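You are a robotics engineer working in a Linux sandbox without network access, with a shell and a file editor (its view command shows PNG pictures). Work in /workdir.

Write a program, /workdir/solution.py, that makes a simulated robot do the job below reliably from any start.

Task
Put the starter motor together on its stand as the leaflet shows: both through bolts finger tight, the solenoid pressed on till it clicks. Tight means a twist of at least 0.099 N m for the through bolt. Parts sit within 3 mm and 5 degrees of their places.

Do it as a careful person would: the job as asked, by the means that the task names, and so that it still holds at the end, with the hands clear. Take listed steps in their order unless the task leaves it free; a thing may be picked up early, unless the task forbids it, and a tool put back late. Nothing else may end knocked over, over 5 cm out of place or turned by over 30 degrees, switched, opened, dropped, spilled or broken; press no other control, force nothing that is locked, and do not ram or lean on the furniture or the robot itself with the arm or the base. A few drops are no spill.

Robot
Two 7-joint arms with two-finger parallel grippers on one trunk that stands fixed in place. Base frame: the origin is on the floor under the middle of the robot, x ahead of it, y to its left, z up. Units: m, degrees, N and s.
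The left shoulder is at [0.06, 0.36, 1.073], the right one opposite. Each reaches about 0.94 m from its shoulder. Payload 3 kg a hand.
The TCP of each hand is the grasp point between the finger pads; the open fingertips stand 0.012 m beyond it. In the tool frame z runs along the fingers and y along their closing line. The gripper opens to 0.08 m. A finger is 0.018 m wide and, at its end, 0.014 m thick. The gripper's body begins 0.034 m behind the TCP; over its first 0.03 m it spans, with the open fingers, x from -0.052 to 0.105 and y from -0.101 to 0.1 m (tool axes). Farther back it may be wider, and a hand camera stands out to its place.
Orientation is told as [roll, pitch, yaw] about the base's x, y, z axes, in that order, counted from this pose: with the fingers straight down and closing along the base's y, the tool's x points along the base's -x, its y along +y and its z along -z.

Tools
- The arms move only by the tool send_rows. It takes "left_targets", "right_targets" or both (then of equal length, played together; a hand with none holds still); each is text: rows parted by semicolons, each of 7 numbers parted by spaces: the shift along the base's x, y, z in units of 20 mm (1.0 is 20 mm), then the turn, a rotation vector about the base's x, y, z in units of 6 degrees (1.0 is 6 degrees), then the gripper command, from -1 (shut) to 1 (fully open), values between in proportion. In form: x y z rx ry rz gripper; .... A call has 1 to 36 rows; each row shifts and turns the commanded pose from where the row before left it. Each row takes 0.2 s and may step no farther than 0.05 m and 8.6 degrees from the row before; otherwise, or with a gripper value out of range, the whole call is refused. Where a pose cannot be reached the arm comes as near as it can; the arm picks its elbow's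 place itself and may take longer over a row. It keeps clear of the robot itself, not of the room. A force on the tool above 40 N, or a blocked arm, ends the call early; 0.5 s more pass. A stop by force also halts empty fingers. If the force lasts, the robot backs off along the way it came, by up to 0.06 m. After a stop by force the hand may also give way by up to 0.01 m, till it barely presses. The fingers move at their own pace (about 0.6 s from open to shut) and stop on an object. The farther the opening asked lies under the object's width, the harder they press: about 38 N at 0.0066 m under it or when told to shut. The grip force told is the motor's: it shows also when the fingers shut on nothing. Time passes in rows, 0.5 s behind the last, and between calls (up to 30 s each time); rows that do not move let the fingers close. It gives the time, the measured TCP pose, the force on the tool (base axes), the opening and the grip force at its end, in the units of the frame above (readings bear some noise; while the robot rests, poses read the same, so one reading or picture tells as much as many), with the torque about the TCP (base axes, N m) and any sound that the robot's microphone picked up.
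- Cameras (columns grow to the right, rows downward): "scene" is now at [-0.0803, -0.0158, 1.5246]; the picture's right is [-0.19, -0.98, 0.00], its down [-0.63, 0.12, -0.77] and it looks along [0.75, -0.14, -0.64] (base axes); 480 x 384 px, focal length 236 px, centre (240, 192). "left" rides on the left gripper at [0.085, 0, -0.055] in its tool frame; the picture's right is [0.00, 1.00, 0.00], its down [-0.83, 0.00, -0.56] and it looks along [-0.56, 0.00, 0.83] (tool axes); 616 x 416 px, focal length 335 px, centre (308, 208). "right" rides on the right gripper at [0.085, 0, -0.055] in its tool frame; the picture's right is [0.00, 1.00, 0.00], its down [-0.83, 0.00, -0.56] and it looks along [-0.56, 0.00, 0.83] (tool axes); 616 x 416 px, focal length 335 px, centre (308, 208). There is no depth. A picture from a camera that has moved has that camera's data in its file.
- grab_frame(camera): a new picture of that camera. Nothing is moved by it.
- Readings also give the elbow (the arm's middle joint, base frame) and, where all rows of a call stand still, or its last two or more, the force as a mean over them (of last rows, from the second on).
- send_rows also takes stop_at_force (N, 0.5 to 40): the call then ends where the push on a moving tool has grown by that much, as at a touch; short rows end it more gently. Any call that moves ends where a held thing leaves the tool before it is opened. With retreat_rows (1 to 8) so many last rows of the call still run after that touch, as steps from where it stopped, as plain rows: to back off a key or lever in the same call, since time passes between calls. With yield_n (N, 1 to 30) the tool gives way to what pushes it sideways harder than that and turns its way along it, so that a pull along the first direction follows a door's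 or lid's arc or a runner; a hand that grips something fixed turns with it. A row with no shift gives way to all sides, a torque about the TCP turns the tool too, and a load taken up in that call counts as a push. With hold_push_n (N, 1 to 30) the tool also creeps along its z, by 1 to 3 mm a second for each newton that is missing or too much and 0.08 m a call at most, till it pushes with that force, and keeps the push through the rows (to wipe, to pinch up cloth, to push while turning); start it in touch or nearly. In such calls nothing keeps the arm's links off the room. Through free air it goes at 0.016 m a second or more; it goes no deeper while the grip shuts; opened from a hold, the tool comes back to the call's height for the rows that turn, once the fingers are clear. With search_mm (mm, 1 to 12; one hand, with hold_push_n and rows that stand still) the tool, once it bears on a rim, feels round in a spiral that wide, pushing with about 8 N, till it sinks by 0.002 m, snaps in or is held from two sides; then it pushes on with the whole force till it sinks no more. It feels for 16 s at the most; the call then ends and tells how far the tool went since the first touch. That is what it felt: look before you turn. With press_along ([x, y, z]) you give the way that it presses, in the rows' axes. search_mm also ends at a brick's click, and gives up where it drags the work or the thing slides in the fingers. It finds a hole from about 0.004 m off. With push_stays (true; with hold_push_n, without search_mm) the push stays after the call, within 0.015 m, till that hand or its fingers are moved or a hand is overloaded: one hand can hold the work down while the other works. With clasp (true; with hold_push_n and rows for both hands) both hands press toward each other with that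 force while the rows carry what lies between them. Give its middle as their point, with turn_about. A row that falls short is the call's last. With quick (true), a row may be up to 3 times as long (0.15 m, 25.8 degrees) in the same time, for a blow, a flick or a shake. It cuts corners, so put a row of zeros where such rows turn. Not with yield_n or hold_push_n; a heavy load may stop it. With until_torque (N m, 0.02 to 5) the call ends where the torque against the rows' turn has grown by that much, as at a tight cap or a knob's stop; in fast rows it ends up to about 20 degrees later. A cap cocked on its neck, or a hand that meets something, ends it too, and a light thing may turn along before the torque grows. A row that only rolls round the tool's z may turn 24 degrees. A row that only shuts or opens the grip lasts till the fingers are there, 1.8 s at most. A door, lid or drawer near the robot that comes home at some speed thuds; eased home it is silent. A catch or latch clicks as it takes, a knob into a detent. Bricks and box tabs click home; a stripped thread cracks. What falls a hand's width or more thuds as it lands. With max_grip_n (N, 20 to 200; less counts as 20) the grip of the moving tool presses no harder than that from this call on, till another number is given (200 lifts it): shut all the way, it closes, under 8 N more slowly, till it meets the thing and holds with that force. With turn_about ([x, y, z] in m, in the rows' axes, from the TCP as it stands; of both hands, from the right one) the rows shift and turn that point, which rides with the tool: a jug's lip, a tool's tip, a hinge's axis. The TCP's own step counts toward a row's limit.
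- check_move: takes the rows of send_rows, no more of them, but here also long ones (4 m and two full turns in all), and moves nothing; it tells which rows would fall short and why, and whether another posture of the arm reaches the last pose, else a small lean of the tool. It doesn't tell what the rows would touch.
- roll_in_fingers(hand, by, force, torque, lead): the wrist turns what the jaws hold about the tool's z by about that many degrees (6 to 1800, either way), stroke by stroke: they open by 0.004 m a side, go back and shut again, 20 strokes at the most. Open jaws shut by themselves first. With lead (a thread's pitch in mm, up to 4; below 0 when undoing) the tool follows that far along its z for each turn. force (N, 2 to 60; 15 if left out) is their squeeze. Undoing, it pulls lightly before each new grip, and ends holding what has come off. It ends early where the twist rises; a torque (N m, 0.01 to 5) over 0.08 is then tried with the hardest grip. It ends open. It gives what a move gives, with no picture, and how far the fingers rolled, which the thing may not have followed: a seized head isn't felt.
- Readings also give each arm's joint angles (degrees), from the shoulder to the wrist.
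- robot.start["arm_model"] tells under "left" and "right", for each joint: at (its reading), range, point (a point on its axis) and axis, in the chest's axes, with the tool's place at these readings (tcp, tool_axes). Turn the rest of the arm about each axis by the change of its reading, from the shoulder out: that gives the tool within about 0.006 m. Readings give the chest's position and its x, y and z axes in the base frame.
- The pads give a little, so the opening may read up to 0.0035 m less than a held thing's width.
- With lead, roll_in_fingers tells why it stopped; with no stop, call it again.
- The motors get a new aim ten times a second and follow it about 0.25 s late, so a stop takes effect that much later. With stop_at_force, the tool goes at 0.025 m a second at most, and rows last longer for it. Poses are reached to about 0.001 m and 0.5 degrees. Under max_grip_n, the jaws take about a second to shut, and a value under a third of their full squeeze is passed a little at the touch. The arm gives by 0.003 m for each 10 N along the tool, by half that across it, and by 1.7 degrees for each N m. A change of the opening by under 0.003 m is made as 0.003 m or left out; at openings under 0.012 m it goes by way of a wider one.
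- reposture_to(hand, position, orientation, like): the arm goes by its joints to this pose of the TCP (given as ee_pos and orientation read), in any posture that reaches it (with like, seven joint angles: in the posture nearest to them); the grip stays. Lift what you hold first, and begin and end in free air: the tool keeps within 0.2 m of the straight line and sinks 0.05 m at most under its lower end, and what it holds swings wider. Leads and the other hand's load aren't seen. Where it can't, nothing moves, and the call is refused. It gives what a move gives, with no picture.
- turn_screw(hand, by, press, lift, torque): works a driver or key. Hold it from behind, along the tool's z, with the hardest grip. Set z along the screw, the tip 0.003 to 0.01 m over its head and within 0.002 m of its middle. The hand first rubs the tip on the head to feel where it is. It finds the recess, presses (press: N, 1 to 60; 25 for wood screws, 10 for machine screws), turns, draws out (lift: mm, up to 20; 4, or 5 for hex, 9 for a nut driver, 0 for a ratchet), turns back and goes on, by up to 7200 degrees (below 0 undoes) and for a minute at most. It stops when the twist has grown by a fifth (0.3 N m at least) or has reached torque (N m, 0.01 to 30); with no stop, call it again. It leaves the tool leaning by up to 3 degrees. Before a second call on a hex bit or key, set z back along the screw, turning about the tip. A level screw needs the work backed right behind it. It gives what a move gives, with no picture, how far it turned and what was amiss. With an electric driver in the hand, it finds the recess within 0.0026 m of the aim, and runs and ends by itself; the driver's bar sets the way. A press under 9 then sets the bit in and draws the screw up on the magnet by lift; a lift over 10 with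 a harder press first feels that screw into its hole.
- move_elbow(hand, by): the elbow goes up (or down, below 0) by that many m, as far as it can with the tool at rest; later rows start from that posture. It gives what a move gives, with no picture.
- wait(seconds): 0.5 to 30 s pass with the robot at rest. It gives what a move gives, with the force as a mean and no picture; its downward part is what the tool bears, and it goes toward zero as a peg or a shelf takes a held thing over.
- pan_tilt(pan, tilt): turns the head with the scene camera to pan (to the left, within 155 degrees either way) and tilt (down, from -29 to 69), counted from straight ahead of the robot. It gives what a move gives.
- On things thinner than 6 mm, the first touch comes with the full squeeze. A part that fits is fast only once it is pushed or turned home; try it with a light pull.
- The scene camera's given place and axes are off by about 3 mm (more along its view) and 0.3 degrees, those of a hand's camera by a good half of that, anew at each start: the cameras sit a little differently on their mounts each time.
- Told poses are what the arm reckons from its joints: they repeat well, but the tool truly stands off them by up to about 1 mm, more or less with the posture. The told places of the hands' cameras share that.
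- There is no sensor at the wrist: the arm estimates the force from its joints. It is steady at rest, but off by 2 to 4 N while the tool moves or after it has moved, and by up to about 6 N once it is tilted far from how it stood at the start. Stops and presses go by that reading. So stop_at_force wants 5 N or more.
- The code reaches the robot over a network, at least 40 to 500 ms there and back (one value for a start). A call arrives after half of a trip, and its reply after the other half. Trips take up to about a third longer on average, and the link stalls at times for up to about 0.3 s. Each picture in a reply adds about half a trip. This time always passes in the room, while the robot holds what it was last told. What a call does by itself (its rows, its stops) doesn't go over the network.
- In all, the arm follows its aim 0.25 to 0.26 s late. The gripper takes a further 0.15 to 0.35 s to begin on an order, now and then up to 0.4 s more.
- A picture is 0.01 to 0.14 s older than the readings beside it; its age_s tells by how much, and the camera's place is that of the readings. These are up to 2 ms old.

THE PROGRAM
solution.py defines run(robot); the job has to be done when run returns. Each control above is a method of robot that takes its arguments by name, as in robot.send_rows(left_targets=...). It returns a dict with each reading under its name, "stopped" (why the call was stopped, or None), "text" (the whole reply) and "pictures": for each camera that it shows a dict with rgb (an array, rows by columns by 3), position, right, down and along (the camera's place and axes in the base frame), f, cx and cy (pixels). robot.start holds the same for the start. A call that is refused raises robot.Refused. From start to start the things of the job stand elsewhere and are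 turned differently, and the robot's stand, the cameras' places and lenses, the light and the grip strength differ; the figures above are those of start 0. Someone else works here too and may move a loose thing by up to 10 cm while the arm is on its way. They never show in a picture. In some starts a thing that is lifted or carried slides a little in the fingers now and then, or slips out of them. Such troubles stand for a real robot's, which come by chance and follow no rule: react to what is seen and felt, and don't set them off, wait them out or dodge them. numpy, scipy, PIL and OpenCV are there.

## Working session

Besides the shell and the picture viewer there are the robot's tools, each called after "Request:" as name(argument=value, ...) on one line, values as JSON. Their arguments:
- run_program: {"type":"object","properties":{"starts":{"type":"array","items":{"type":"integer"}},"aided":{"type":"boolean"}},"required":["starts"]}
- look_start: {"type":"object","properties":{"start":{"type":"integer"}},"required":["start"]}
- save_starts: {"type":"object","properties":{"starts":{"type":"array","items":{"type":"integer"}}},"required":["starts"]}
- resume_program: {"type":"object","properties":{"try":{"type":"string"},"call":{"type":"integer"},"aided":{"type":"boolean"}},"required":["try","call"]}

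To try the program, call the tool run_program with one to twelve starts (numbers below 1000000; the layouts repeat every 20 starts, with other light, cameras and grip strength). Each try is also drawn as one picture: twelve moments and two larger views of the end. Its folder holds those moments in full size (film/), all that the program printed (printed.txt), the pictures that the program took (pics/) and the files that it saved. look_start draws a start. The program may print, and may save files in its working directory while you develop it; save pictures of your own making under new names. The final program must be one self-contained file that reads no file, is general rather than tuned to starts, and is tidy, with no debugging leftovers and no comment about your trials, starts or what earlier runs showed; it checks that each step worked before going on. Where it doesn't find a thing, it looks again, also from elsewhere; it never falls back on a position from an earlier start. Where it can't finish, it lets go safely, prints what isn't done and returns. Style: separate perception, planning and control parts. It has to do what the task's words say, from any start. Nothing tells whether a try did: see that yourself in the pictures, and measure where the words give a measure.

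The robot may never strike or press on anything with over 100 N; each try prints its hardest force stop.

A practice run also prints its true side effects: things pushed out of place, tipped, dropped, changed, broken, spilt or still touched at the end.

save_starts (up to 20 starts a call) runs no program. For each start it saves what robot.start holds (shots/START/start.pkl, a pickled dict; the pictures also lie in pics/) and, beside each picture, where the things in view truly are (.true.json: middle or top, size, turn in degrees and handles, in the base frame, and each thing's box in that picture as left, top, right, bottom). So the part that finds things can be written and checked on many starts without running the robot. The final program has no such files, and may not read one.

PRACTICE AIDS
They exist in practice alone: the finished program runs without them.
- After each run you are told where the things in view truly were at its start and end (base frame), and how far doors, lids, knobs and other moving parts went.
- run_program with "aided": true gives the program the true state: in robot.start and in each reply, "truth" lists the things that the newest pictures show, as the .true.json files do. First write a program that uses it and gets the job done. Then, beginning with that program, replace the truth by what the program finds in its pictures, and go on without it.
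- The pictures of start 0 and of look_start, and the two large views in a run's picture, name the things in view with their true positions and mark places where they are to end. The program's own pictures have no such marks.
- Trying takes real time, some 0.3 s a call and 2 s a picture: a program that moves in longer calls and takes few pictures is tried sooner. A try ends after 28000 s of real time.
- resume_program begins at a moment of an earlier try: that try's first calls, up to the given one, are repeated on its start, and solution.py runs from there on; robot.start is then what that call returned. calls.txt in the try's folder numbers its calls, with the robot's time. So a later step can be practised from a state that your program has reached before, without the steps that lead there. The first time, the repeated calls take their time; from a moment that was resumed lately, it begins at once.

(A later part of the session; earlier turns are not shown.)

```bash
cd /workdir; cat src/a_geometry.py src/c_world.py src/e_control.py
```

```text
"""Assembles the starter motor on its stand, in the order of the leaflet.

The file has five parts: geometry, part models, perception, planning and
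control, followed by the job that ties them together. Lengths are in metres
and angles in degrees, except that the part drawings are in millimetres.
"""
from contextlib import contextmanager, suppress
from dataclasses import dataclass, replace
from functools import cached_property
from itertools import groupby, product

import cv2
import numpy as np
from scipy.spatial.transform import Rotation

# =============================================================================
# Geometry
# =============================================================================

MM = 0.001
UP = np.array([0.0, 0.0, 1.0])
TOOL_DOWN = np.diag([-1.0, 1.0, -1.0])


def rotation(vector):
    """Rotation matrix of a rotation vector given in degrees."""
    return Rotation.from_rotvec(np.asarray(vector, float), degrees=True).as_matrix()


def rotation_vector(matrix):
    return Rotation.from_matrix(matrix).as_rotvec(degrees=True)


def about_z(angle):
    return rotation(UP * angle)


def unit(vector):
    return vector / np.maximum(np.linalg.norm(vector, axis=-1, keepdims=True), 1e-12)


def wrap(angle, period=360.0):
    return (angle + period / 2) % period - period / 2


def bearing(vector):
    return float(np.degrees(np.arctan2(vector[1], vector[0])))


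def flat_distance(a, b):
    return float(np.hypot(a[0] - b[0], a[1] - b[1]))


def circle(radius, height, count):
    angles = 2 * np.pi * np.arange(count) / count
    return np.stack([radius * np.cos(angles), radius * np.sin(angles), np.full(count, height)], -1)


def aligning(a, b):
    """The smallest rotation that takes one unit vector to another."""
    return rotation(unit(np.cross(a, b)) * np.degrees(np.arccos(np.clip(np.dot(a, b), -1.0, 1.0))))


def tool_attitude(heading, lean):
    """Tool axes with the camera looking toward `heading` and the fingers leaning that way."""
    return about_z(heading) @ rotation([0.0, -lean, 0.0]) @ TOOL_DOWN


class Pose:
    """A rigid placement: origin `p` and axes `R`."""

    def __init__(self, p=(0.0, 0.0, 0.0), R=None):
        self.p = np.array(p, float)
        self.R = np.eye(3) if R is None else np.array(R, float)

    def __matmul__(self, other):
        return Pose(self.apply(other.p), self.R @ other.R)

    def inverse(self):
        return Pose(-self.p @ self.R, self.R.T)

    def apply(self, points):
        return np.asarray(points) @ self.R.T + self.p

    def local(self, points):
        return (np.asarray(points) - self.p) @ self.R

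    def shifted(self, offset):
        return Pose(self.p + offset, self.R)

    def raised(self, height):
        return self.shifted(UP * height)

    def advanced(self, distance):
        return self.shifted(self.R[:, 2] * distance)

    def turned(self, turn, pivot):
        """The pose after a rotation about a point; both are given in the base frame."""
        return Pose(pivot + turn @ (self.p - pivot), turn @ self.R)

    @property
    def yaw(self):
        return bearing([self.R[0, 0] + self.R[1, 1], self.R[1, 0] - self.R[0, 1]])

    @property
    def tilt(self):
        return float(np.degrees(np.arccos(np.clip(self.R[2, 2], -1.0, 1.0))))


def upright(p, yaw=0.0):
    return Pose(p, about_z(yaw))


GOOD_FIT = 0.42


class Bench:
    """What is known of the things on the bench, kept up to date from pictures."""

    def __init__(self):
        self.housing, self.parts = leaflet()
        self.racks = []
        self.clear_table = np.zeros((0, 3))

    @property
    def table(self):
        return self.housing.pose.p[2] - TABLE_UNDER_HOUSING

    def known(self, *without):
        return [part for part in (self.housing, *self.parts, *self.racks) if part.pose and part not in without]

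    def loose(self):
        return [part for part in self.known() if not part.installed]

    def missing(self):
        """The parts whose place is unknown, those that are easiest to tell first."""
        return sorted((part for part in self.parts if not part.pose),
                      key=lambda part: (bool(part.rack) and part.shape is not ARMATURE, -part.shape.radius))

    def placed(self):
        """The shapes whose colours must not be taken for a missing part."""
        return [(part.shape, part.pose) for part in self.known(*self.racks)] + [(LUGS, self.housing.pose)]

    def seat(self, part):
        """Where the part belongs, going by where its base is now."""
        base = upright(part.base.pose.p, self.housing.pose.yaw) if part.shape is BOLT else part.base.pose
        return upright(base.apply(part.seat), self.housing.pose.yaw)

    def blockers(self, part, pose, views):
        """The placed shapes that may hide some of the part, at that pose, from the views."""
        found = []
        for other, view in product(self.known(part), views):
            sight, offset = pose.apply(part.shape.middle) - view.camera.p, other.middle - view.camera.p
            nearest = np.clip(offset @ sight / (sight @ sight), 0.0, 1.0) * sight
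            if np.linalg.norm(offset - nearest) < sum(np.hypot(p.shape.radius, p.shape.height / 2) for p in (part, other)):
                found.append(other)
        return [(other.shape, other.pose) for other in dict.fromkeys(found)]

    def area(self, step):
        """Places all over the table's top."""
        return grid(([1, 0, 0], 0.2, step), ([0, 1, 0], 0.56, step)) + self.housing.pose.p - [0.08, 0.0, TABLE_UNDER_HOUSING]

    def find_upright(self, part, area, views):
        """Looks for the part standing at the free places of an area of the table."""
        free = (np.abs(self.housing.pose.local(area)[:, :2]) > STAND_PLATES[0, 2:4]).any(1)
        for other in self.loose():
            free &= np.linalg.norm((area - other.middle)[:, :2], axis=1) > min(other.shape.radius, other.shape.height / 2)
        return find_standing(part, area[free], views, self.placed()) if free.any() else None

    def note_upright(self, part, pose):
        part.pose = pose
        if part.rack and all(flat_distance(rack.pose.p, pose.p) > 0.015 for rack in self.racks):
            self.racks.append(Part("rack", rack_shape(part.rack), pose=upright(pose.p), installed=True))

    def search(self, views):
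        """Notes where the table is bare, and looks for the missing parts that should still be standing."""
        places, patch = self.area(0.012), np.concatenate([circle(0.02, 0.0, 6), circle(0.045, 0.0, 12)])
        self.clear_table = places[Colouring(views, [TABLE_BLUE]).blobs(patch, places) > 0.6]
        for part in self.missing():
            fit = None if part.astray else self.find_upright(part, self.area(0.004), views)
            dev_found(part, fit)  #DEV
            if fit:
                self.note_upright(part, fit.pose)

    def likely_places(self, part, views):
        """Where the views suggest that the middle of a part lies, whichever way up it is."""
        over_table = (self.area(0.005)[:, None] + UP * np.array([[0.006], [0.015], [0.024], [0.033], [0.042]])).reshape(-1, 3)
        over_stand = self.housing.pose.apply(grid(([1, 0, 0], 0.07, 0.007), ([0, 1, 0], 0.1, 0.007), (UP, 0.09, 0.01))) + UP * 0.05
        space = np.concatenate([over_table, over_stand])
        fits = [self.find_upright(part, self.area(0.004), views)]
        fits += [fit for merit, fit in find_fallen(part.shape, space, views, self.placed(), self.table, 6) if merit > 0.08]
        places = []
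        for place in (fit.pose.apply(part.shape.middle) for fit in fits if fit):
            if all(np.linalg.norm(place - other) > 0.02 for other in places):
                places.append(place)
        dev_note("   likely", part.name, [dev_mm(place) for place in places])  #DEV
        return places[:4]

    def identify(self, part, place, views):
        """Looks for the part in close views of a place; returns whether it is there."""
        shape, nearby = part.shape, grid(*[(axis, 0.012, 0.004) for axis in np.eye(3)])
        fit = part.rack and self.find_upright(part, nearby[nearby[:, 2] == 0] + [*place[:2], self.table], views)
        if fit and fit.support > 0.55:
            dev_fit("racked", part, fit, views[0], fit.pose)  #DEV
            self.note_upright(part, fit.pose)
            return True
        for merit, fit in find_fallen(shape, nearby + place, views, self.placed(), self.table, 1)[:1]:
            fit = polish(shape, fit.pose, views, LOOSE_SLACK, 7 * np.eye(3)[:2], self.blockers(part, fit.pose, views))
            dev_fit("close %.2f tilt %.0f" % (merit, fit.pose.tilt), part, fit, views[0], fit.pose)  #DEV
            if merit > 0.3 and fit.support > 0.45:
                pose = flipped(shape, fit.pose) if shape in REVERSIBLE and fit.pose.tilt > 90 else fit.pose
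                part.pose = upright(pose.p, pose.yaw) if pose.tilt < 4 and not part.rack else pose
        return bool(part.pose)

    def audit(self, views):
        """Forgets the loose parts that the views should show but do not; returns whether there were any."""
        gone = []
        for part in self.loose():
            others = self.blockers(part, part.pose, views)
            showing = [view for view in views if view.shows(part.pose.apply(part.shape.skin)).all()]
            showing = clearest(showing, part.shape, part.pose, others, 1) if showing else []
            if showing and colour_share(part.shape, part.pose, showing, others, [TABLE_BLUE]) > 0.15:
                fit = measure_resting(part.shape, part.pose, showing, 4 * MM, others)
                if fit.points > 30 and fit.support < 0.36:
                    dev_fit("GONE", part, fit, showing[0], part.pose)  #DEV
                    gone.append(part)
        for part in gone:
            part.lose()
        return bool(gone)

    def remeasure(self, part, views, reach, slack, any_yaw=False):
        """Updates the pose of a part that should be about where it was; returns whether the views show it."""
        fit = measure_resting(part.shape, part.pose, views, reach, self.blockers(part, part.pose, views), slack, any_yaw)
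        dev_fit("yaw" if any_yaw else "base" if part.installed else "hover", part, fit, views[-1], part.pose)  #DEV
        if fit.support > GOOD_FIT:
            part.pose = fit.pose
        return fit.support > GOOD_FIT

    def check_seat(self, part, seat, views):
        """Takes the part as installed if the views show it in its seat; returns whether they do."""
        others = self.blockers(part, seat, views)
        fit = measure_seated(part.shape, seat, (-3 * MM, part.short + 4 * MM), views, others)
        colour = colour_share(part.shape, fit.pose, views, others, COLOURS[part.shape])
        dev_fit("seated colour %.2f" % colour, part, fit, views[0], seat)  #DEV
        if fit.support * np.sqrt(colour) > 0.2 and abs(fit.pose.p[2] - seat.p[2]) < 2.8 * MM and fit.pose.tilt < 3:
            part.pose, part.installed = upright(fit.pose.p, fit.pose.yaw), True
        return part.installed

    def find_head(self, bolt, views):
        """Updates the pose of a bolt that hangs in its ear; gives its height over the thread's start, or None."""
        ear = upright(bolt.base.pose.apply(bolt.seat))
        others = self.blockers(bolt, ear, views)
        fit = measure_head(ear, views, others)
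        colour = colour_share(BOLT_HEAD_ONLY, fit.pose, views, others, COLOURS[BOLT])
        dev_fit("head colour %.2f" % colour, bolt, fit, views[0], ear)  #DEV
        if fit.support < GOOD_FIT or colour < 0.3:
            return None
        bolt.pose = upright(fit.pose.apply(UP * BOLT_HEAD) - UP * BOLT_HEAD, fit.pose.yaw)
        return bolt.pose.p[2] - ear.p[2]

    def check_bolt(self, bolt, views):
        """Takes a bolt as installed if its head hangs at the right height and its end stands in the tapped hole."""
        self.remeasure(bolt.base, views, 3 * MM, (2.0, 2.0, 0.7, 0.2, 0.2, 3.0), any_yaw=True)
        height = self.find_head(bolt, views)
        if height is not None and abs(height) < 2.8 * MM:
            hole = upright(self.housing.pose.apply([*bolt.seat[:2], 0.0]))
            bolt.installed = measure_shank(hole, views, self.blockers(bolt, hole, views)) < 3.5 * MM

    def search_seat(self, part, views):
        """Looks for the part in its seat, and then caught on the way into it; returns whether it is there."""
        seat = self.seat(part)
        others = self.blockers(part, seat, views)
        if part.shape is BOLT:
            self.check_bolt(part, views)
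        else:
            self.check_seat(part, best_yaw(part.shape, seat, views, others) if part.keyed else seat, views)
        if not part.pose:
            fit = find_near_seat(part, seat, views, others)
            part.pose = fit and fit.pose
        return bool(part.pose)


# =============================================================================
# Control
# =============================================================================

MAX_ROWS = 36


class Setback(Exception):
    """A step went wrong in a way that a fresh attempt may mend."""


class Dropped(Setback):
    """The held part has left the fingers."""


class Link:
    """The robot, its newest readings and the sounds that it has heard."""

    def __init__(self, robot):
        self.robot = robot
        self.readings = robot.start
        self.sounds = []

    def call(self, control, **arguments):
        self.readings = getattr(self.robot, control)(**arguments)
        self.sounds += [line for line in self.readings["text"].splitlines() if line.startswith("heard")]
        return self.readings

    def heard(self, sound):
        return any(sound in line for line in self.sounds)


class Hand:
    """One arm with its gripper and its camera."""

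    def __init__(self, link, side):
        self.link, self.side = link, side
        model = link.readings["arm_model"][side]
        self.shoulder = np.add(model["point"][0], link.readings["chest position"])
        self.aim = self.pose
        self.jaws = self.opening
        self.mounts = []
        self.camera_offsets = []
        self.told_tool(link.readings["pictures"][side])

    def reading(self, name):
        return self.link.readings[f"{self.side}_{name}"]

    @property
    def pose(self):
        turn = Rotation.from_euler("xyz", self.reading("orientation"), degrees=True).as_matrix()
        return Pose(self.reading("ee_pos"), turn @ TOOL_DOWN)

    @property
    def opening(self):
        return self.reading("grip_width")

    @property
    def force(self):
        return np.array(self.reading("wrist_force"))

    def stands_at(self, tool, tolerance):
        return np.linalg.norm(self.pose.p - tool.p) < tolerance and np.linalg.norm(rotation_vector(self.pose.R @ tool.R.T)) < 3.0

    def told_tool(self, picture):
        """The tool's pose at the time of a picture; the arm may have crept since its last reading."""
        axes = Rotation.from_matrix(np.array([picture[k] for k in ("right", "down", "along")]).T).as_matrix()
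        tool = Pose(picture["position"], axes) @ CAMERA.inverse()
        self.camera_offsets.append(tool.p - self.pose.p)
        return tool.shifted(-np.median(self.camera_offsets[-15:], axis=0))

    def picture(self):
        return self.link.robot.grab_frame(camera=self.side)["pictures"][self.side]

    def look(self):
        picture = self.picture()
        tool = self.told_tool(picture)
        if self.opening > FULL_OPENING - 0.0005 and sum(misfit < 0.3 for *_, misfit in self.mounts) < 5:
            shift, roll, misfit = calibrate_mount(picture, self.opening)
            self.mounts.append((*shift, roll, misfit))
        mounts = np.array(self.mounts or [np.zeros(5)])
        mount = np.median(mounts[mounts[:, 4] <= max(0.3, mounts[:, 4].min())], axis=0)
        view = View(picture, tool @ mounted_camera(mount[:3], mount[3]), tool, self.opening)
        dev_view(self, view, picture)  #DEV
        return view

    def rows_through(self, goals, step, turn_step):
        rows = []
        for start, goal in zip((self.aim, *goals), goals):
            shift, turn = goal.p - start.p, rotation_vector(goal.R @ start.R.T)
            count = int(np.ceil(max(np.linalg.norm(shift) / step, np.linalg.norm(turn) / turn_step, 1)))
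            rows += [np.concatenate([shift / 0.02, turn / 6.0]) / count] * count
        return rows

    def text(self, rows):
        grip = np.clip(2 * self.jaws / FULL_OPENING - 1, -1, 1)
        return "; ".join(" ".join(f"{value:.4f}" for value in (*row, grip)) for row in rows)

    def send(self, rows, **options):
        """Plays the rows; returns why they were stopped, or None."""
        for first in range(0, len(rows), MAX_ROWS):
            batch = rows[first:first + MAX_ROWS]
            start = self.aim
            stopped = self.link.call("send_rows", **{f"{self.side}_targets": self.text(batch)}, **options)["stopped"]
            for row in batch:
                self.aim = Pose(self.aim.p + 0.02 * row[:3], rotation(6.0 * row[3:]) @ self.aim.R)
            if stopped and "on the row's line" in stopped:
                line = unit(self.aim.p - start.p)
                self.aim = Pose(start.p + line * ((self.pose.p - start.p) @ line), self.aim.R)
            elif stopped:
                self.aim = self.pose
            if stopped and "left the tool" in stopped:
                raise Dropped("it slipped out of the fingers")
            if stopped:
                return stopped
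        return None

    def can_follow(self, *goals):
        """Whether the arm could take the tool through the poses; nothing moves."""
        reply = self.link.robot.check_move(**{f"{self.side}_targets": self.text(self.rows_through(goals, 1.0, 180.0))})
        dev_note("   check", self.side, reply["text"][:200])  #DEV
        return "fall short" not in reply["text"]

    def move(self, *goals, step=0.04, settle=0, **options):
        """Moves the tool through the poses on straight lines; returns why it was stopped, or None."""
        return self.send(self.rows_through(goals, step, min(8.0, 300 * step)) + [np.zeros(6)] * settle, **options)

    def glide(self, *goals, settle=3, **options):
        """A move through free air, after which the aim is trimmed to where the tool has come to rest."""
        stopped = self.move(*goals, settle=settle, **options)
        miss = np.linalg.norm(self.pose.p - self.aim.p)
        dev_note("glide", self.side, dev_mm(self.pose.p - self.aim.p), rotation_vector(self.pose.R @ self.aim.R.T).round(1), stopped or "")  #DEV
        self.aim = between(self.aim, self.pose, 0.4 if miss < 2.5 * MM else 1.0)
        return stopped

    def feel(self, goal, force):
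        """Moves slowly toward the goal; returns whether something was touched on the way."""
        return self.move(goal, step=0.004, stop_at_force=force) is not None

    def set_jaws(self, opening):
        self.jaws = min(opening, FULL_OPENING)
        return self.send([np.zeros(6)])

    def press_down(self, force):
        self.send([np.zeros(6)] * 12, hold_push_n=force, press_along=[0, 0, -1])
        self.aim = self.pose

    def roll(self, angle, torque):
        """Turns what lies between the jaws clockwise; returns whether the torque was reached, and the angle rolled."""
        reply = self.link.call("roll_in_fingers", hand=self.side, by=float(angle), force=15, torque=torque,
                               lead=THREAD_PITCH / MM)
        self.aim, self.jaws = self.pose, self.opening
        dev_note("rolled", angle, reply["stopped"], reply["time_s"], {k: v for k, v in reply.items() if "roll" in k})  #DEV
        return "rose to the torque" in (reply["stopped"] or ""), reply.get("fingers rolled", angle)
```

```bash
cd /workdir; cat src/d_planning.py
```

```text
# =============================================================================
# Planning
# =============================================================================

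ARM_REACH = 0.712
WRIST_BACK, WRIST_OFFSET = 0.207, 0.088
FULL_OPENING = 0.08
JAW_MARGIN, RELEASE_MARGIN = 0.014, 0.01
HOVER, STANDOFF = 0.05, 0.13
LOOKOUT_HEIGHT = 0.24
ELBOW_ROOM, HAND_SPAN = 0.003, 0.16
HEADINGS = np.arange(-180.0, 180.0, 7.5)
LEANS = (0.0, 6.0, 12.0, 17.0, 22.0, 26.0, 30.0, 34.0, 38.0, 42.0)
BACKWARD_LEANS = (-10.0, -20.0, -30.0)
FREE_LEANS = (-55.0, -45.0, -35.0, -20.0, 0.0, 15.0, 25.0, 35.0)
TOP_GRIP_TILT = 35.0

# Palm, camera, its bracket and wrist as boxes in the tool frame.
BODY_BOXES = MM * np.array([[[-52, -103, -64], [24, 103, -34]], [[-52, -103, -105], [31, 103, -60]],
                            [[72, -17, -80], [105, 17, -47]], [[24, -17, -85], [72, 17, -55]],
                            [[-50, -50, -250], [50, 50, -105]]])


def box_surface(low, high, spacing):
    axes = [np.linspace(a, b, max(2, int(np.ceil((b - a) / spacing)) + 1)) for a, b in zip(low, high)]
    points = np.stack(np.meshgrid(*axes), -1).reshape(-1, 3)
    return points[(np.isclose(points, low) | np.isclose(points, high)).sum(1) >= 1]


BODY_POINTS = np.concatenate([box_surface(*box, 0.018) for box in BODY_BOXES])
FINGER_POINTS = np.concatenate([box_surface(low + MM, high - MM, 0.009) for low, high in FINGER_BOXES])


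def hand_points(opening):
    finger = FINGER_POINTS + [0.0, min(opening, FULL_OPENING) / 2, 0.0]
    return np.concatenate([BODY_POINTS, finger, finger * [1, -1, 1]])


def hand_gap(points, opening, retreat=0.0):
    """How near points in the tool frame come to the hand as it draws back so far; below 0 inside it."""
    boxes = np.concatenate([BODY_BOXES, FINGER_BOXES + [0.0, min(opening, FULL_OPENING) / 2, 0.0]])
    folded = np.stack([points[:, 0], np.abs(points[:, 1]), points[:, 2]])
    low, high = (boxes[:, 0] - UP * retreat).T[..., None], boxes[:, 1].T[..., None]
    return float(np.maximum(low - folded[:, None], folded[:, None] - high).max(0).min())


def stretch(shoulder, tool):
    """The distance from shoulder to wrist that a tool pose needs."""
    arm = tool.local(shoulder) + [0.0, 0.0, WRIST_BACK]
    return float(np.hypot(np.hypot(arm[0], arm[1]) - WRIST_OFFSET, arm[2]))


def swing(shoulder, tool):
    """How far the wrist is wound from where the camera looks away from the shoulder."""
    return wrap(Pose(R=tool.R @ TOOL_DOWN).yaw - bearing(tool.p - shoulder))


class Obstacles:
    """What is known on the bench, but for some parts, as upright columns with rounded boxes for footprints."""

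    def __init__(self, bench, *without):
        self.columns = []
        housing = bench.housing.pose
        self.add((0.0, 0.0), bench.table if housing else 0.0, half=(2.0, 2.0))
        for x, y, half_x, half_y, top in STAND_PLATES if housing else ():
            centre = housing.apply([x, y, top])
            self.add(centre, centre[2], half=(half_x, half_y), yaw=housing.yaw)
        for part in bench.known(*without):
            (self.add_standing if part.pose.tilt < STANDING_TILT else self.add_fallen)(part.shape, part.pose)
        self.columns = np.array(self.columns)

    def add(self, centre, top, radius=0.0, half=(0.0, 0.0), yaw=0.0):
        self.columns.append((centre[0], centre[1], *half, np.radians(yaw), radius, top))

    def add_standing(self, shape, pose):
        corners = shape.faces[:, :4]
        for x, y, radius, z in corners:
            same = (corners[:, 0] == x) & (corners[:, 1] == y)
            if (same & (corners[:, 2] >= radius) & (corners[:, 3] >= z)).sum() == 1:
                centre = pose.apply([x, y, z])
                self.add(centre, centre[2] + radius * np.sin(np.radians(pose.tilt)), radius)

    def add_fallen(self, shape, pose):
        points = pose.apply(shape.skin)
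        points = points[np.argsort(-points[:, 2])]
        for point in points[np.unique(np.rint(points[:, :2] / 0.01), axis=0, return_index=True)[1]]:
            self.add(point, point[2], 0.006)

    def gaps(self, points):
        """For each point and column: the distance beside the column and the height over it."""
        x, y, half_x, half_y, yaw, radius, top = self.columns.T
        dx, dy = points[:, :1] - x, points[:, 1:2] - y
        beside = np.hypot(np.maximum(np.abs(dx * np.cos(yaw) + dy * np.sin(yaw)) - half_x, 0),
                          np.maximum(np.abs(dy * np.cos(yaw) - dx * np.sin(yaw)) - half_y, 0)) - radius
        return beside, points[:, 2:] - top

    def low(self, points):
        return points[points[:, 2] < self.columns[:, -1].max() + 0.03]

    def clearances(self, points):
        """How near the points come to each column, up to 3 cm."""
        return np.maximum(*self.gaps(self.low(points))).min(0, initial=0.03)

    def lift_needed(self, points, margin):
        beside, over = self.gaps(self.low(points))
        return float(np.where(beside < margin, margin - over, 0.0).max(initial=0.0))


def stance_cost(hand, tool, rise, points, obstacles, least_room=0.0):
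    """How unfavourable a tool pose is, with the way down to it from `rise` above."""
    reach = max(stretch(hand.shoulder, tool.raised(height)) for height in (0.0, rise))
    wound = swing(hand.shoulder, tool) * np.sign(hand.shoulder[1])
    if reach > ARM_REACH or not -150 < wound < 112:
        return np.inf
    room = obstacles.clearances(tool.apply(points))
    if room.min() < least_room:
        return np.inf
    crowding = 4000 * np.maximum(0.008 - room, 0.0) + 150 * (0.03 - room)
    return 0.004 * wound ** 2 + 1000 * max(reach - 0.695, 0.0) + crowding.sum()


# ---- Lookouts and routes ----------------------------------------------------

def stand_lookouts(wide):
    """Tool poses high over the bench, from which to look for the stand."""
    places = [(0.56, y, 1.13) for y in (0.4, 0.1, -0.2, -0.5)] if wide else [(0.6, y, 1.06) for y in (0.12, -0.1, -0.32)]
    return [Pose(place, tool_attitude(0.0, -10.0)) for place in places]


def lookout(bench, x, y, heading=0.0):
    return Pose([x, y, bench.table + LOOKOUT_HEIGHT], tool_attitude(heading, -15.0))


def bench_lookouts(bench, wide):
    """Tool poses from which to look for parts; the wide ones look from the sides and farther out."""
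    if wide:
        stances = [(0.6, 0.42, 0), (0.56, 0.2, 0), (0.74, 0.3, -50), (0.58, -0.05, 0), (0.76, -0.3, 50), (0.56, -0.3, 0),
                   (0.66, -0.45, 0)]
    else:
        stances = [(0.62, 0.22, 0), (0.72, 0.22, 0), (0.72, 0.0, 0), (0.62, 0.0, 0), (0.62, -0.22, 0), (0.72, -0.22, 0)]
    return [lookout(bench, x, bench.housing.pose.p[1] + y, heading) for x, y, heading in stances]


def close_lookout(place, distance, hand, turn, obstacles):
    """A tool pose from which the hand's camera sees a place from nearby, as steeply as the arm's reach allows."""
    tools = []
    for lean in (0.0, 10.0, 20.0, 30.0):
        tool = Pose(place, tool_attitude(bearing(place - hand.shoulder) + turn, lean)) @ Pose([0.01, 0.0, -distance])
        tools.append(tool.raised(obstacles.lift_needed(tool.apply(hand_points(FULL_OPENING)), 0.03)))
    return min(tools, key=lambda tool: max(stretch(hand.shoulder, tool), ARM_REACH))


def between(start, goal, share):
    turn = rotation(share * rotation_vector(goal.R @ start.R.T))
    return Pose(start.p + share * (goal.p - start.p), turn @ start.R)


def sweep(start, goal, shoulder, count):
    """Tool poses along the straight way from start to goal, turning the way that the wrist can follow."""
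    first, last = (bearing(pose.p - shoulder) + swing(shoulder, pose) for pose in (start, goal))
    aligned = Pose(goal.p, about_z(first - last) @ goal.R)
    poses = {share: between(start, aligned, share) for share in np.linspace(0.0, 1.0, count + 1)}
    return [pose.turned(about_z(share * (last - first)), pose.p) for share, pose in poses.items()]


def plan_route(start, goal, shoulder, points, obstacles, laden):
    """Waypoints up, across and down that keep the given points of the hand clear; a load is carried low."""
    rough = sweep(start, goal, shoulder, 4)
    angle = sum(np.linalg.norm(rotation_vector(b.R @ a.R.T)) for a, b in zip(rough, rough[1:]))
    count = int(max(np.linalg.norm(goal.p - start.p) / 0.035, angle / 8.0)) + 1
    way = sweep(start, goal, shoulder, 3 * count)
    if laden:
        way = [start] + [pose.raised(min(start.p[2], goal.p[2]) - pose.p[2]) for pose in way[1:-1]] + [goal]
    lifts = np.array([obstacles.lift_needed(pose.apply(points), 0.018 if laden else 0.03) for pose in way])
    needed = np.where(lifts > 0, lifts + [pose.p[2] for pose in way], 0.0)
    heights = np.array([max(way[i].p[2], needed[max(i - 3, 0):i + 4].max()) for i in range(0, len(way), 3)])
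    heights = np.minimum(np.maximum.accumulate(heights), np.maximum.accumulate(heights[::-1])[::-1])
    return [pose.raised(height - pose.p[2]) for pose, height in zip(way[::3], heights)] + [goal]


# ---- Standing parts ---------------------------------------------------------

@dataclass
class Transfer:
    """One carry of a part.

    The hand closes across `width` in the tool pose `pick`, having come from the
    direction `back`, and carries the part to the tool pose `place`. That is the
    part's seat, unless it is put `aside` on the table or handed `onward`.
    """
    part: Part
    hand: "Hand"
    pick: Pose
    back: np.ndarray
    width: float
    cost: float
    place: Pose = None
    aside: bool = False
    onward: "Transfer" = None

    @property
    def held(self):
        return self.pick.inverse() @ self.part.pose

    def following(self, before, after):
        """The same transfer for a part that has turned out to be a little off its expected pose."""
        pivot = UP * before.local(self.pick.p)[2]
        turn = aligning(before.R[:, 2], after.R[:, 2])
        pick = self.pick.turned(turn, before.apply(pivot)).shifted(after.apply(pivot) - before.apply(pivot))
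        return replace(self, pick=pick, back=turn @ self.back)

    def grips_like(self, other):
        return (self.hand is other.hand and np.linalg.norm(self.pick.p - other.pick.p) < 0.015
                and np.linalg.norm(self.pick.R - other.pick.R) < 0.2)

    def outline(self):
        """Tool poses along the whole way of the hand, from where it is."""
        stops = [self.hand.aim, self.pick.shifted(self.back * HOVER), self.pick, self.place.raised(HOVER), self.place]
        return [pose for start, goal in zip(stops, stops[1:]) for pose in sweep(start, goal, self.hand.shoulder, 4)[1:]]


def cheapest(plans):
    return sorted((plan for plan in plans if np.isfinite(plan.cost)), key=lambda plan: plan.cost)


def top_grip(part, place, heading, lean):
    """The tool pose that grips the part from its top when it stands at `place`."""
    tips_under_tcp = 0.012 * np.cos(np.radians(lean)) + 0.009 * abs(np.sin(np.radians(lean)))
    return Pose(place.apply(UP * (part.tips + tips_under_tcp)), aligning(UP, place.R[:, 2]) @ tool_attitude(heading, lean))


def top_grip_costs(part, place, rise, hand, lean, obstacles, least_room=0.0, turn=0.0):
    """The cost of the top grip on the part at `place`, for each of the headings."""
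    points = hand_points(part.width + JAW_MARGIN)
    return np.array([stance_cost(hand, top_grip(part, place, heading + turn, lean), rise, points, obstacles, least_room)
                     for heading in HEADINGS])


def rise_over_seat(part):
    """How far over the place where it is let go a part is first held up for a look."""
    return max(part.entry - part.short + 0.02, 0.045)


def plan_carries(part, release, rise, hands, obstacles, least_room, leans):
    """Ways to take the part by its top and bring it to the pose in which it is let go, the best first."""
    turn = wrap(release.yaw - part.pose.yaw, part.shape.period) if part.keyed else 0.0
    plans = []
    for hand, lean in product(hands, leans):
        picks = top_grip_costs(part, part.pose, HOVER, hand, lean, obstacles, least_room)
        if np.isfinite(picks.min()):
            costs = picks[:, None] + top_grip_costs(part, release, rise, hand, lean, obstacles, turn=turn) + abs(lean)
            if part.keyed:
                further = np.abs(wrap(HEADINGS[:, None] - HEADINGS))
                costs += np.where(np.abs(wrap(further, part.shape.period)) > 1.0, np.inf, 3 * further)
            first, last = HEADINGS[list(np.unravel_index(costs.argmin(), costs.shape))]
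            plans.append(Transfer(part, hand, top_grip(part, part.pose, first, lean), part.pose.R[:, 2], part.width,
                                  costs.min(), top_grip(part, release, last + turn, lean)))
    return cheapest(plans)


def plan_installs(part, bench, hands, obstacles, least_room=ELBOW_ROOM):
    if part.pose.tilt > TOP_GRIP_TILT:
        return []
    release = bench.seat(part).raised(part.short)
    return plan_carries(part, release, rise_over_seat(part), hands, obstacles, least_room, LEANS)


def free_spots(part, bench, obstacles, near, avoid):
    """A few places on the bare table with room for the part, near one point and away from another."""
    places = bench.clear_table
    beside, over = obstacles.gaps(places)
    room = np.where(over < -MM, beside, 1.0).min(1) - part.shape.radius
    merits = (1.0 + np.minimum(room, 0.07) + np.minimum(np.linalg.norm(places - avoid, axis=1) - 0.2, 0.0)
              - 0.1 * np.linalg.norm(places - near, axis=1) + np.minimum(places[:, 0] - places[:, 0].min() - 0.05, 0.0))
    return [place for place, _ in best_places(np.where(room > 0.025, merits, 0.0), places, 4, 0.06)]


def plan_asides(part, spot, bench, hands, obstacles):
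    """Ways to take a standing part by its top and stand it on the spot."""
    if part.rack or part.pose.tilt > TOP_GRIP_TILT:
        return []
    plans = plan_carries(part, upright(spot, part.pose.yaw), HOVER, hands, obstacles, ELBOW_ROOM, LEANS + BACKWARD_LEANS)
    return [replace(plan, aside=True) for plan in plans]


# ---- Fallen parts -----------------------------------------------------------

def hand_fits(part, tool, width):
    """Whether the open hand can come down round the part, close across `width` and draw back again."""
    skin = tool.local(part.pose.apply(part.shape.skin))
    descent = np.concatenate([skin - depth * tool.R[2] for depth in (0.0, 0.012, 0.024, 0.04)])
    return (hand_gap(skin, width) > -1.2 * MM and hand_gap(skin, width + RELEASE_MARGIN, STANDOFF) > MM
            and hand_gap(descent, width + JAW_MARGIN) > 2 * MM)


def side_grip(part, attitude, height, obstacles):
    """The grip across the part's axis at some height, as (tool, width, cost); None if the hand does not fit."""
    axis_points, girths = part.shape.girths
    tool = Pose(part.pose.apply(UP * height), attitude).advanced(-3.5 * MM)
    for _ in range(2):
        on_pad = tool.local(part.pose.apply(axis_points)) - UP * 3.5 * MM
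        widths = girths[(np.abs(on_pad[:, 0]) < 8.5 * MM) & (np.abs(on_pad[:, 2]) < 7.5 * MM)]
        width = widths.max(initial=0.0)
        contact = (widths > width - 1.2 * MM).sum()
        if contact < 3:
            return None
        tool = tool.raised(obstacles.lift_needed(tool.apply(hand_points(width + JAW_MARGIN)), 2.5 * MM))
    cost = 150 / contact + 400 * abs(height - part.shape.middle[2]) + 60 * abs(attitude[2, 1])
    return (tool, width, cost) if hand_fits(part, tool, width) else None


def end_grip(part, attitude, obstacles):
    """The grip on the two ends of a part that lies on its side, in the same form."""
    skin = (part.pose.apply(part.shape.skin) - part.middle) @ attitude
    near_axis = skin[np.hypot(skin[:, 0], skin[:, 2]) < 0.014, 1]
    if not len(near_axis) or np.ptp(near_axis) > FULL_OPENING - JAW_MARGIN:
        return None
    width = np.ptp(near_axis)
    tool = Pose(part.middle + attitude[:, 1] * (near_axis.max() - width / 2), attitude).advanced(-3.5 * MM)
    lift = obstacles.lift_needed(tool.apply(hand_points(width + JAW_MARGIN)), 2.5 * MM)
    return (tool.raised(lift), width, 60.0) if lift < 8 * MM and hand_fits(part, tool.raised(lift), width) else None


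def plan_side_grips(part, hands, obstacles):
    """Ways to close the jaws on the part as it lies, the best first."""
    axis = part.pose.R[:, 2]
    level = unit(np.cross(axis, UP + [1e-3, 0.0, 0.0]))
    closings = [rotation(axis * turn) @ level for turn in HEADINGS[::4]]
    heights = np.linspace(-5 * MM, part.shape.height + 5 * MM, 12)
    grips = []
    for closing, lean in product((option for option in closings if abs(option[2]) < 0.52), FREE_LEANS):
        attitude = tool_attitude(bearing(closing) - 90.0, lean)
        grips += [(lean, side_grip(part, aligning(attitude[:, 1], closing) @ attitude, height, obstacles)) for height in heights]
    if abs(axis[2]) < 0.35:
        grips += [(lean, end_grip(part, tool_attitude(bearing(axis) + side, lean), obstacles))
                  for side, lean in product((-90.0, 90.0), FREE_LEANS)]
    plans = []
    for hand, (lean, (tool, width, cost)) in product(hands, (entry for entry in grips if entry[1])):
        cost += stance_cost(hand, tool, HOVER, hand_points(width + JAW_MARGIN), obstacles, 2 * MM) + 0.2 * abs(lean)
        plans.append(Transfer(part, hand, tool, UP, width, cost))
    return cheapest(plans)


def varied(plans, count):
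    """The first plans, leaving out those that take the part much as an earlier one does."""
    kept = []
    for plan in plans:
        if len(kept) < count and not any(plan.grips_like(other) for other in kept):
            kept.append(plan)
    return kept


def release_lean(grip, tilt, tolerance):
    """The tool's lean in which the gripped part meets the table nearest to a tilt, as (cost, lean)."""
    shape, held = grip.part.shape, grip.held
    skin, points = held.apply(shape.skin), hand_points(grip.width + RELEASE_MARGIN)
    options = [(np.inf, 0.0)]
    for lean in np.arange(-65.0, 46.0, 5.0):
        attitude = tool_attitude(0.0, lean)
        reached = Pose(R=attitude @ held.R).tilt
        miss = min(abs(reached - tilt), abs(180 - reached - tilt) if shape in REVERSIBLE else np.inf)
        if miss <= tolerance and (points @ attitude[2]).min() > (skin @ attitude[2]).min() + 2.5 * MM:
            options.append((60 * miss / tolerance + 0.2 * abs(lean), lean))
    return min(options)


def plan_set_downs(grips, spots, obstacles, tilt, tolerance):
    """Ways to put a gripped part on one of the spots with about the given tilt, the best first."""
    leans = {id(grip): release_lean(grip, tilt, tolerance) for grip in grips}
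    plans = []
    for grip in varied((grip for grip in grips if np.isfinite(leans[id(grip)][0])), 24):
        (cost, lean), shape, held = leans[id(grip)], grip.part.shape, grip.held
        points = hand_points(grip.width + RELEASE_MARGIN)
        points = np.concatenate([points, points - UP * 0.03, held.apply(shape.skin) + 5 * MM * tool_attitude(0.0, lean)[2]])
        options = []
        for spot, heading in product(spots, HEADINGS[::2]):
            pose = Pose(R=tool_attitude(heading, lean)) @ held
            place = Pose(spot - [*pose.apply(shape.middle)[:2], pose.apply(shape.skin)[:, 2].min()], tool_attitude(heading, lean))
            total = grip.cost + cost + stance_cost(grip.hand, place, HOVER, points, obstacles, 2 * MM)
            options.append(replace(grip, place=place, cost=total + 50 * flat_distance(spot, grip.pick.p), aside=True))
        plans += cheapest(options)[:1]
    return cheapest(plans)


def righting_tilt(shape):
    """The tilt from which a part that is let go on the table safely rocks upright."""
    toppling = np.degrees(np.arctan2(shape.girths[1][:3].max(), shape.height))
    return min(toppling - 14.0, 30.0)


def meeting_pose(giver, taker, relative, place, points, obstacles):
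    """The giver's tool pose for a hand-over with the taker's tool at `relative` to it, as (cost, pose)."""
    facing = aligning(unit(relative.R[:, 2] - UP), np.array([0.0, np.sign(giver.shoulder[1]), 0.0]))
    options = [(np.inf, None)]
    for pitch in HEADINGS[::2]:
        tool = Pose(place, rotation([0.0, pitch, 0.0]) @ facing)
        tools = {giver: tool, taker: tool @ relative}
        if all(pose.R[2, 2] < 0.1 and pose.R[0, 2] > -0.1 for pose in tools.values()):
            options.append((sum(stance_cost(hand, pose, 0.0, points, obstacles, 0.015) for hand, pose in tools.items()), tool))
    return min(options, key=lambda option: option[0])


def plan_landings(part, release, rise, hand, obstacles, aside):
    """Top grips on the part as it lies now with which the hand could bring it to `release`."""
    plans = []
    for lean in LEANS[::2] + BACKWARD_LEANS[1:2]:
        costs = top_grip_costs(part, release, rise, hand, lean, obstacles) + 0.3 * abs(lean)
        for turn in HEADINGS[::2]:
            misfit = np.abs(wrap(HEADINGS - release.yaw - turn, part.shape.period)) if part.keyed and not aside else 0.0
            allowed = np.where(misfit < 4.0, costs, np.inf)
            plans.append(Transfer(part, hand, part.pose @ top_grip(part, Pose(), turn, lean), UP, part.width, allowed.min(),
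                                  top_grip(part, release, HEADINGS[allowed.argmin()], lean), aside))
    return cheapest(plans)


def plan_hand_overs(grips, spots, bench, hands, obstacles):
    """Ways to pass the part to the other hand, which takes it by its top and stands it on a spot or in its seat."""
    part, plans = grips[0].part, []
    meeting = np.array([0.63, np.mean([hand.shoulder[1] for hand in hands]), bench.table + 0.2])
    for giver, taker in (hands, hands[::-1]):
        if part.rack:
            landings = plan_landings(part, bench.seat(part).raised(part.short), rise_over_seat(part), taker, obstacles, False)
        else:
            spot = min(spots, key=lambda option: flat_distance(option, taker.shoulder))
            landings = plan_landings(part, upright(spot), HOVER, taker, obstacles, True)
        for grip in varied((grip for grip in grips if grip.hand is giver), 14):
            options = []
            for landing in landings:
                relative = grip.pick.inverse() @ landing.pick
                gap = hand_gap(relative.local(hand_points(grip.width)), part.width + JAW_MARGIN, STANDOFF)
                if gap > 4 * MM:
                    gap = min(gap, hand_gap(relative.apply(hand_points(part.width)), grip.width + RELEASE_MARGIN, STANDOFF))
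                if gap > 4 * MM:
                    cost, place = meeting_pose(giver, taker, relative, meeting, hand_points(FULL_OPENING), obstacles)
                    if place:
                        onward = replace(landing, pick=place @ relative, back=-place.R @ relative.R[:, 2])
                        cost += grip.cost + landing.cost + 5000 * max(0.015 - gap, 0.0)
                        options.append(replace(grip, place=place, cost=cost, onward=onward))
            plans += cheapest(options)[:1]
    return cheapest(plans)


# ---- What to do next --------------------------------------------------------

def plan_own_steps(part, bench, hands, *without):
    """Transfers of the part that bring it nearer to its seat, the most promising first."""
    obstacles = Obstacles(bench, part, *without)
    yield from plan_installs(part, bench, hands, obstacles)[:3]
    spots = free_spots(part, bench, obstacles, part.pose.p, bench.housing.pose.p)
    for spot in spots:
        plans = plan_asides(part, spot, bench, hands, obstacles)[:1]
        if plans and plan_installs(replace(part, pose=upright(spot, part.pose.yaw)), bench, hands, obstacles):
            yield from plans
    grips = plan_side_grips(part, hands, obstacles) if part.pose.tilt > STANDING_TILT else []
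    if grips and spots:
        if not part.rack:
            yield from plan_set_downs(grips, spots, obstacles, 0.0, righting_tilt(part.shape))[:8]
        yield from plan_hand_overs(grips, spots, bench, hands, obstacles)[:8]
        spots = free_spots(part, bench, obstacles, bench.housing.pose.p * [0.8, 0.5, 1.0], part.pose.p)
        yield from plan_set_downs(grips, spots, obstacles, part.pose.tilt, 30.0)[:8]


def plan_clearing(other, avoid, bench, hands):
    """Transfers that take a part out of the way."""
    obstacles = Obstacles(bench, other)
    spots = [spot for spot in free_spots(other, bench, obstacles, other.pose.p, avoid)
             if flat_distance(spot, avoid) > flat_distance(other.middle, avoid) + 0.03]
    for spot in spots:
        yield from plan_asides(other, spot, bench, hands, obstacles)[:1]
    if spots and other.pose.tilt > STANDING_TILT:
        yield from plan_set_downs(plan_side_grips(other, hands, obstacles), spots, obstacles, other.pose.tilt, 30.0)[:4]


def plan_steps(parts, bench, hands):
    """Transfers toward installing any one of the parts, or toward making room for that; the most promising first."""
    yield from cheapest(plan for part in parts for plan in plan_installs(part, bench, hands, Obstacles(bench, part))[:1])
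    for part in parts:
        yield from plan_own_steps(part, bench, hands)
    part = parts[0]
    ends = (part.middle, bench.seat(part).p)
    crowd = [(other, min(ends, key=lambda end: flat_distance(end, other.middle))) for other in bench.loose()
             if other is not part and (not other.rack or other.pose.tilt > STANDING_TILT)]
    crowd = sorted((entry for entry in crowd if flat_distance(entry[0].middle, entry[1]) < HAND_SPAN),
                   key=lambda entry: flat_distance(entry[0].middle, entry[1]))[:4]
    for other, end in crowd:
        if any(plan_own_steps(part, bench, hands, other)):
            yield from plan_clearing(other, end, bench, hands)
    yield from plan_installs(part, bench, hands, Obstacles(bench, part), least_room=0.0)[:3]
    for other, end in crowd:
        yield from plan_clearing(other, end, bench, hands)
```

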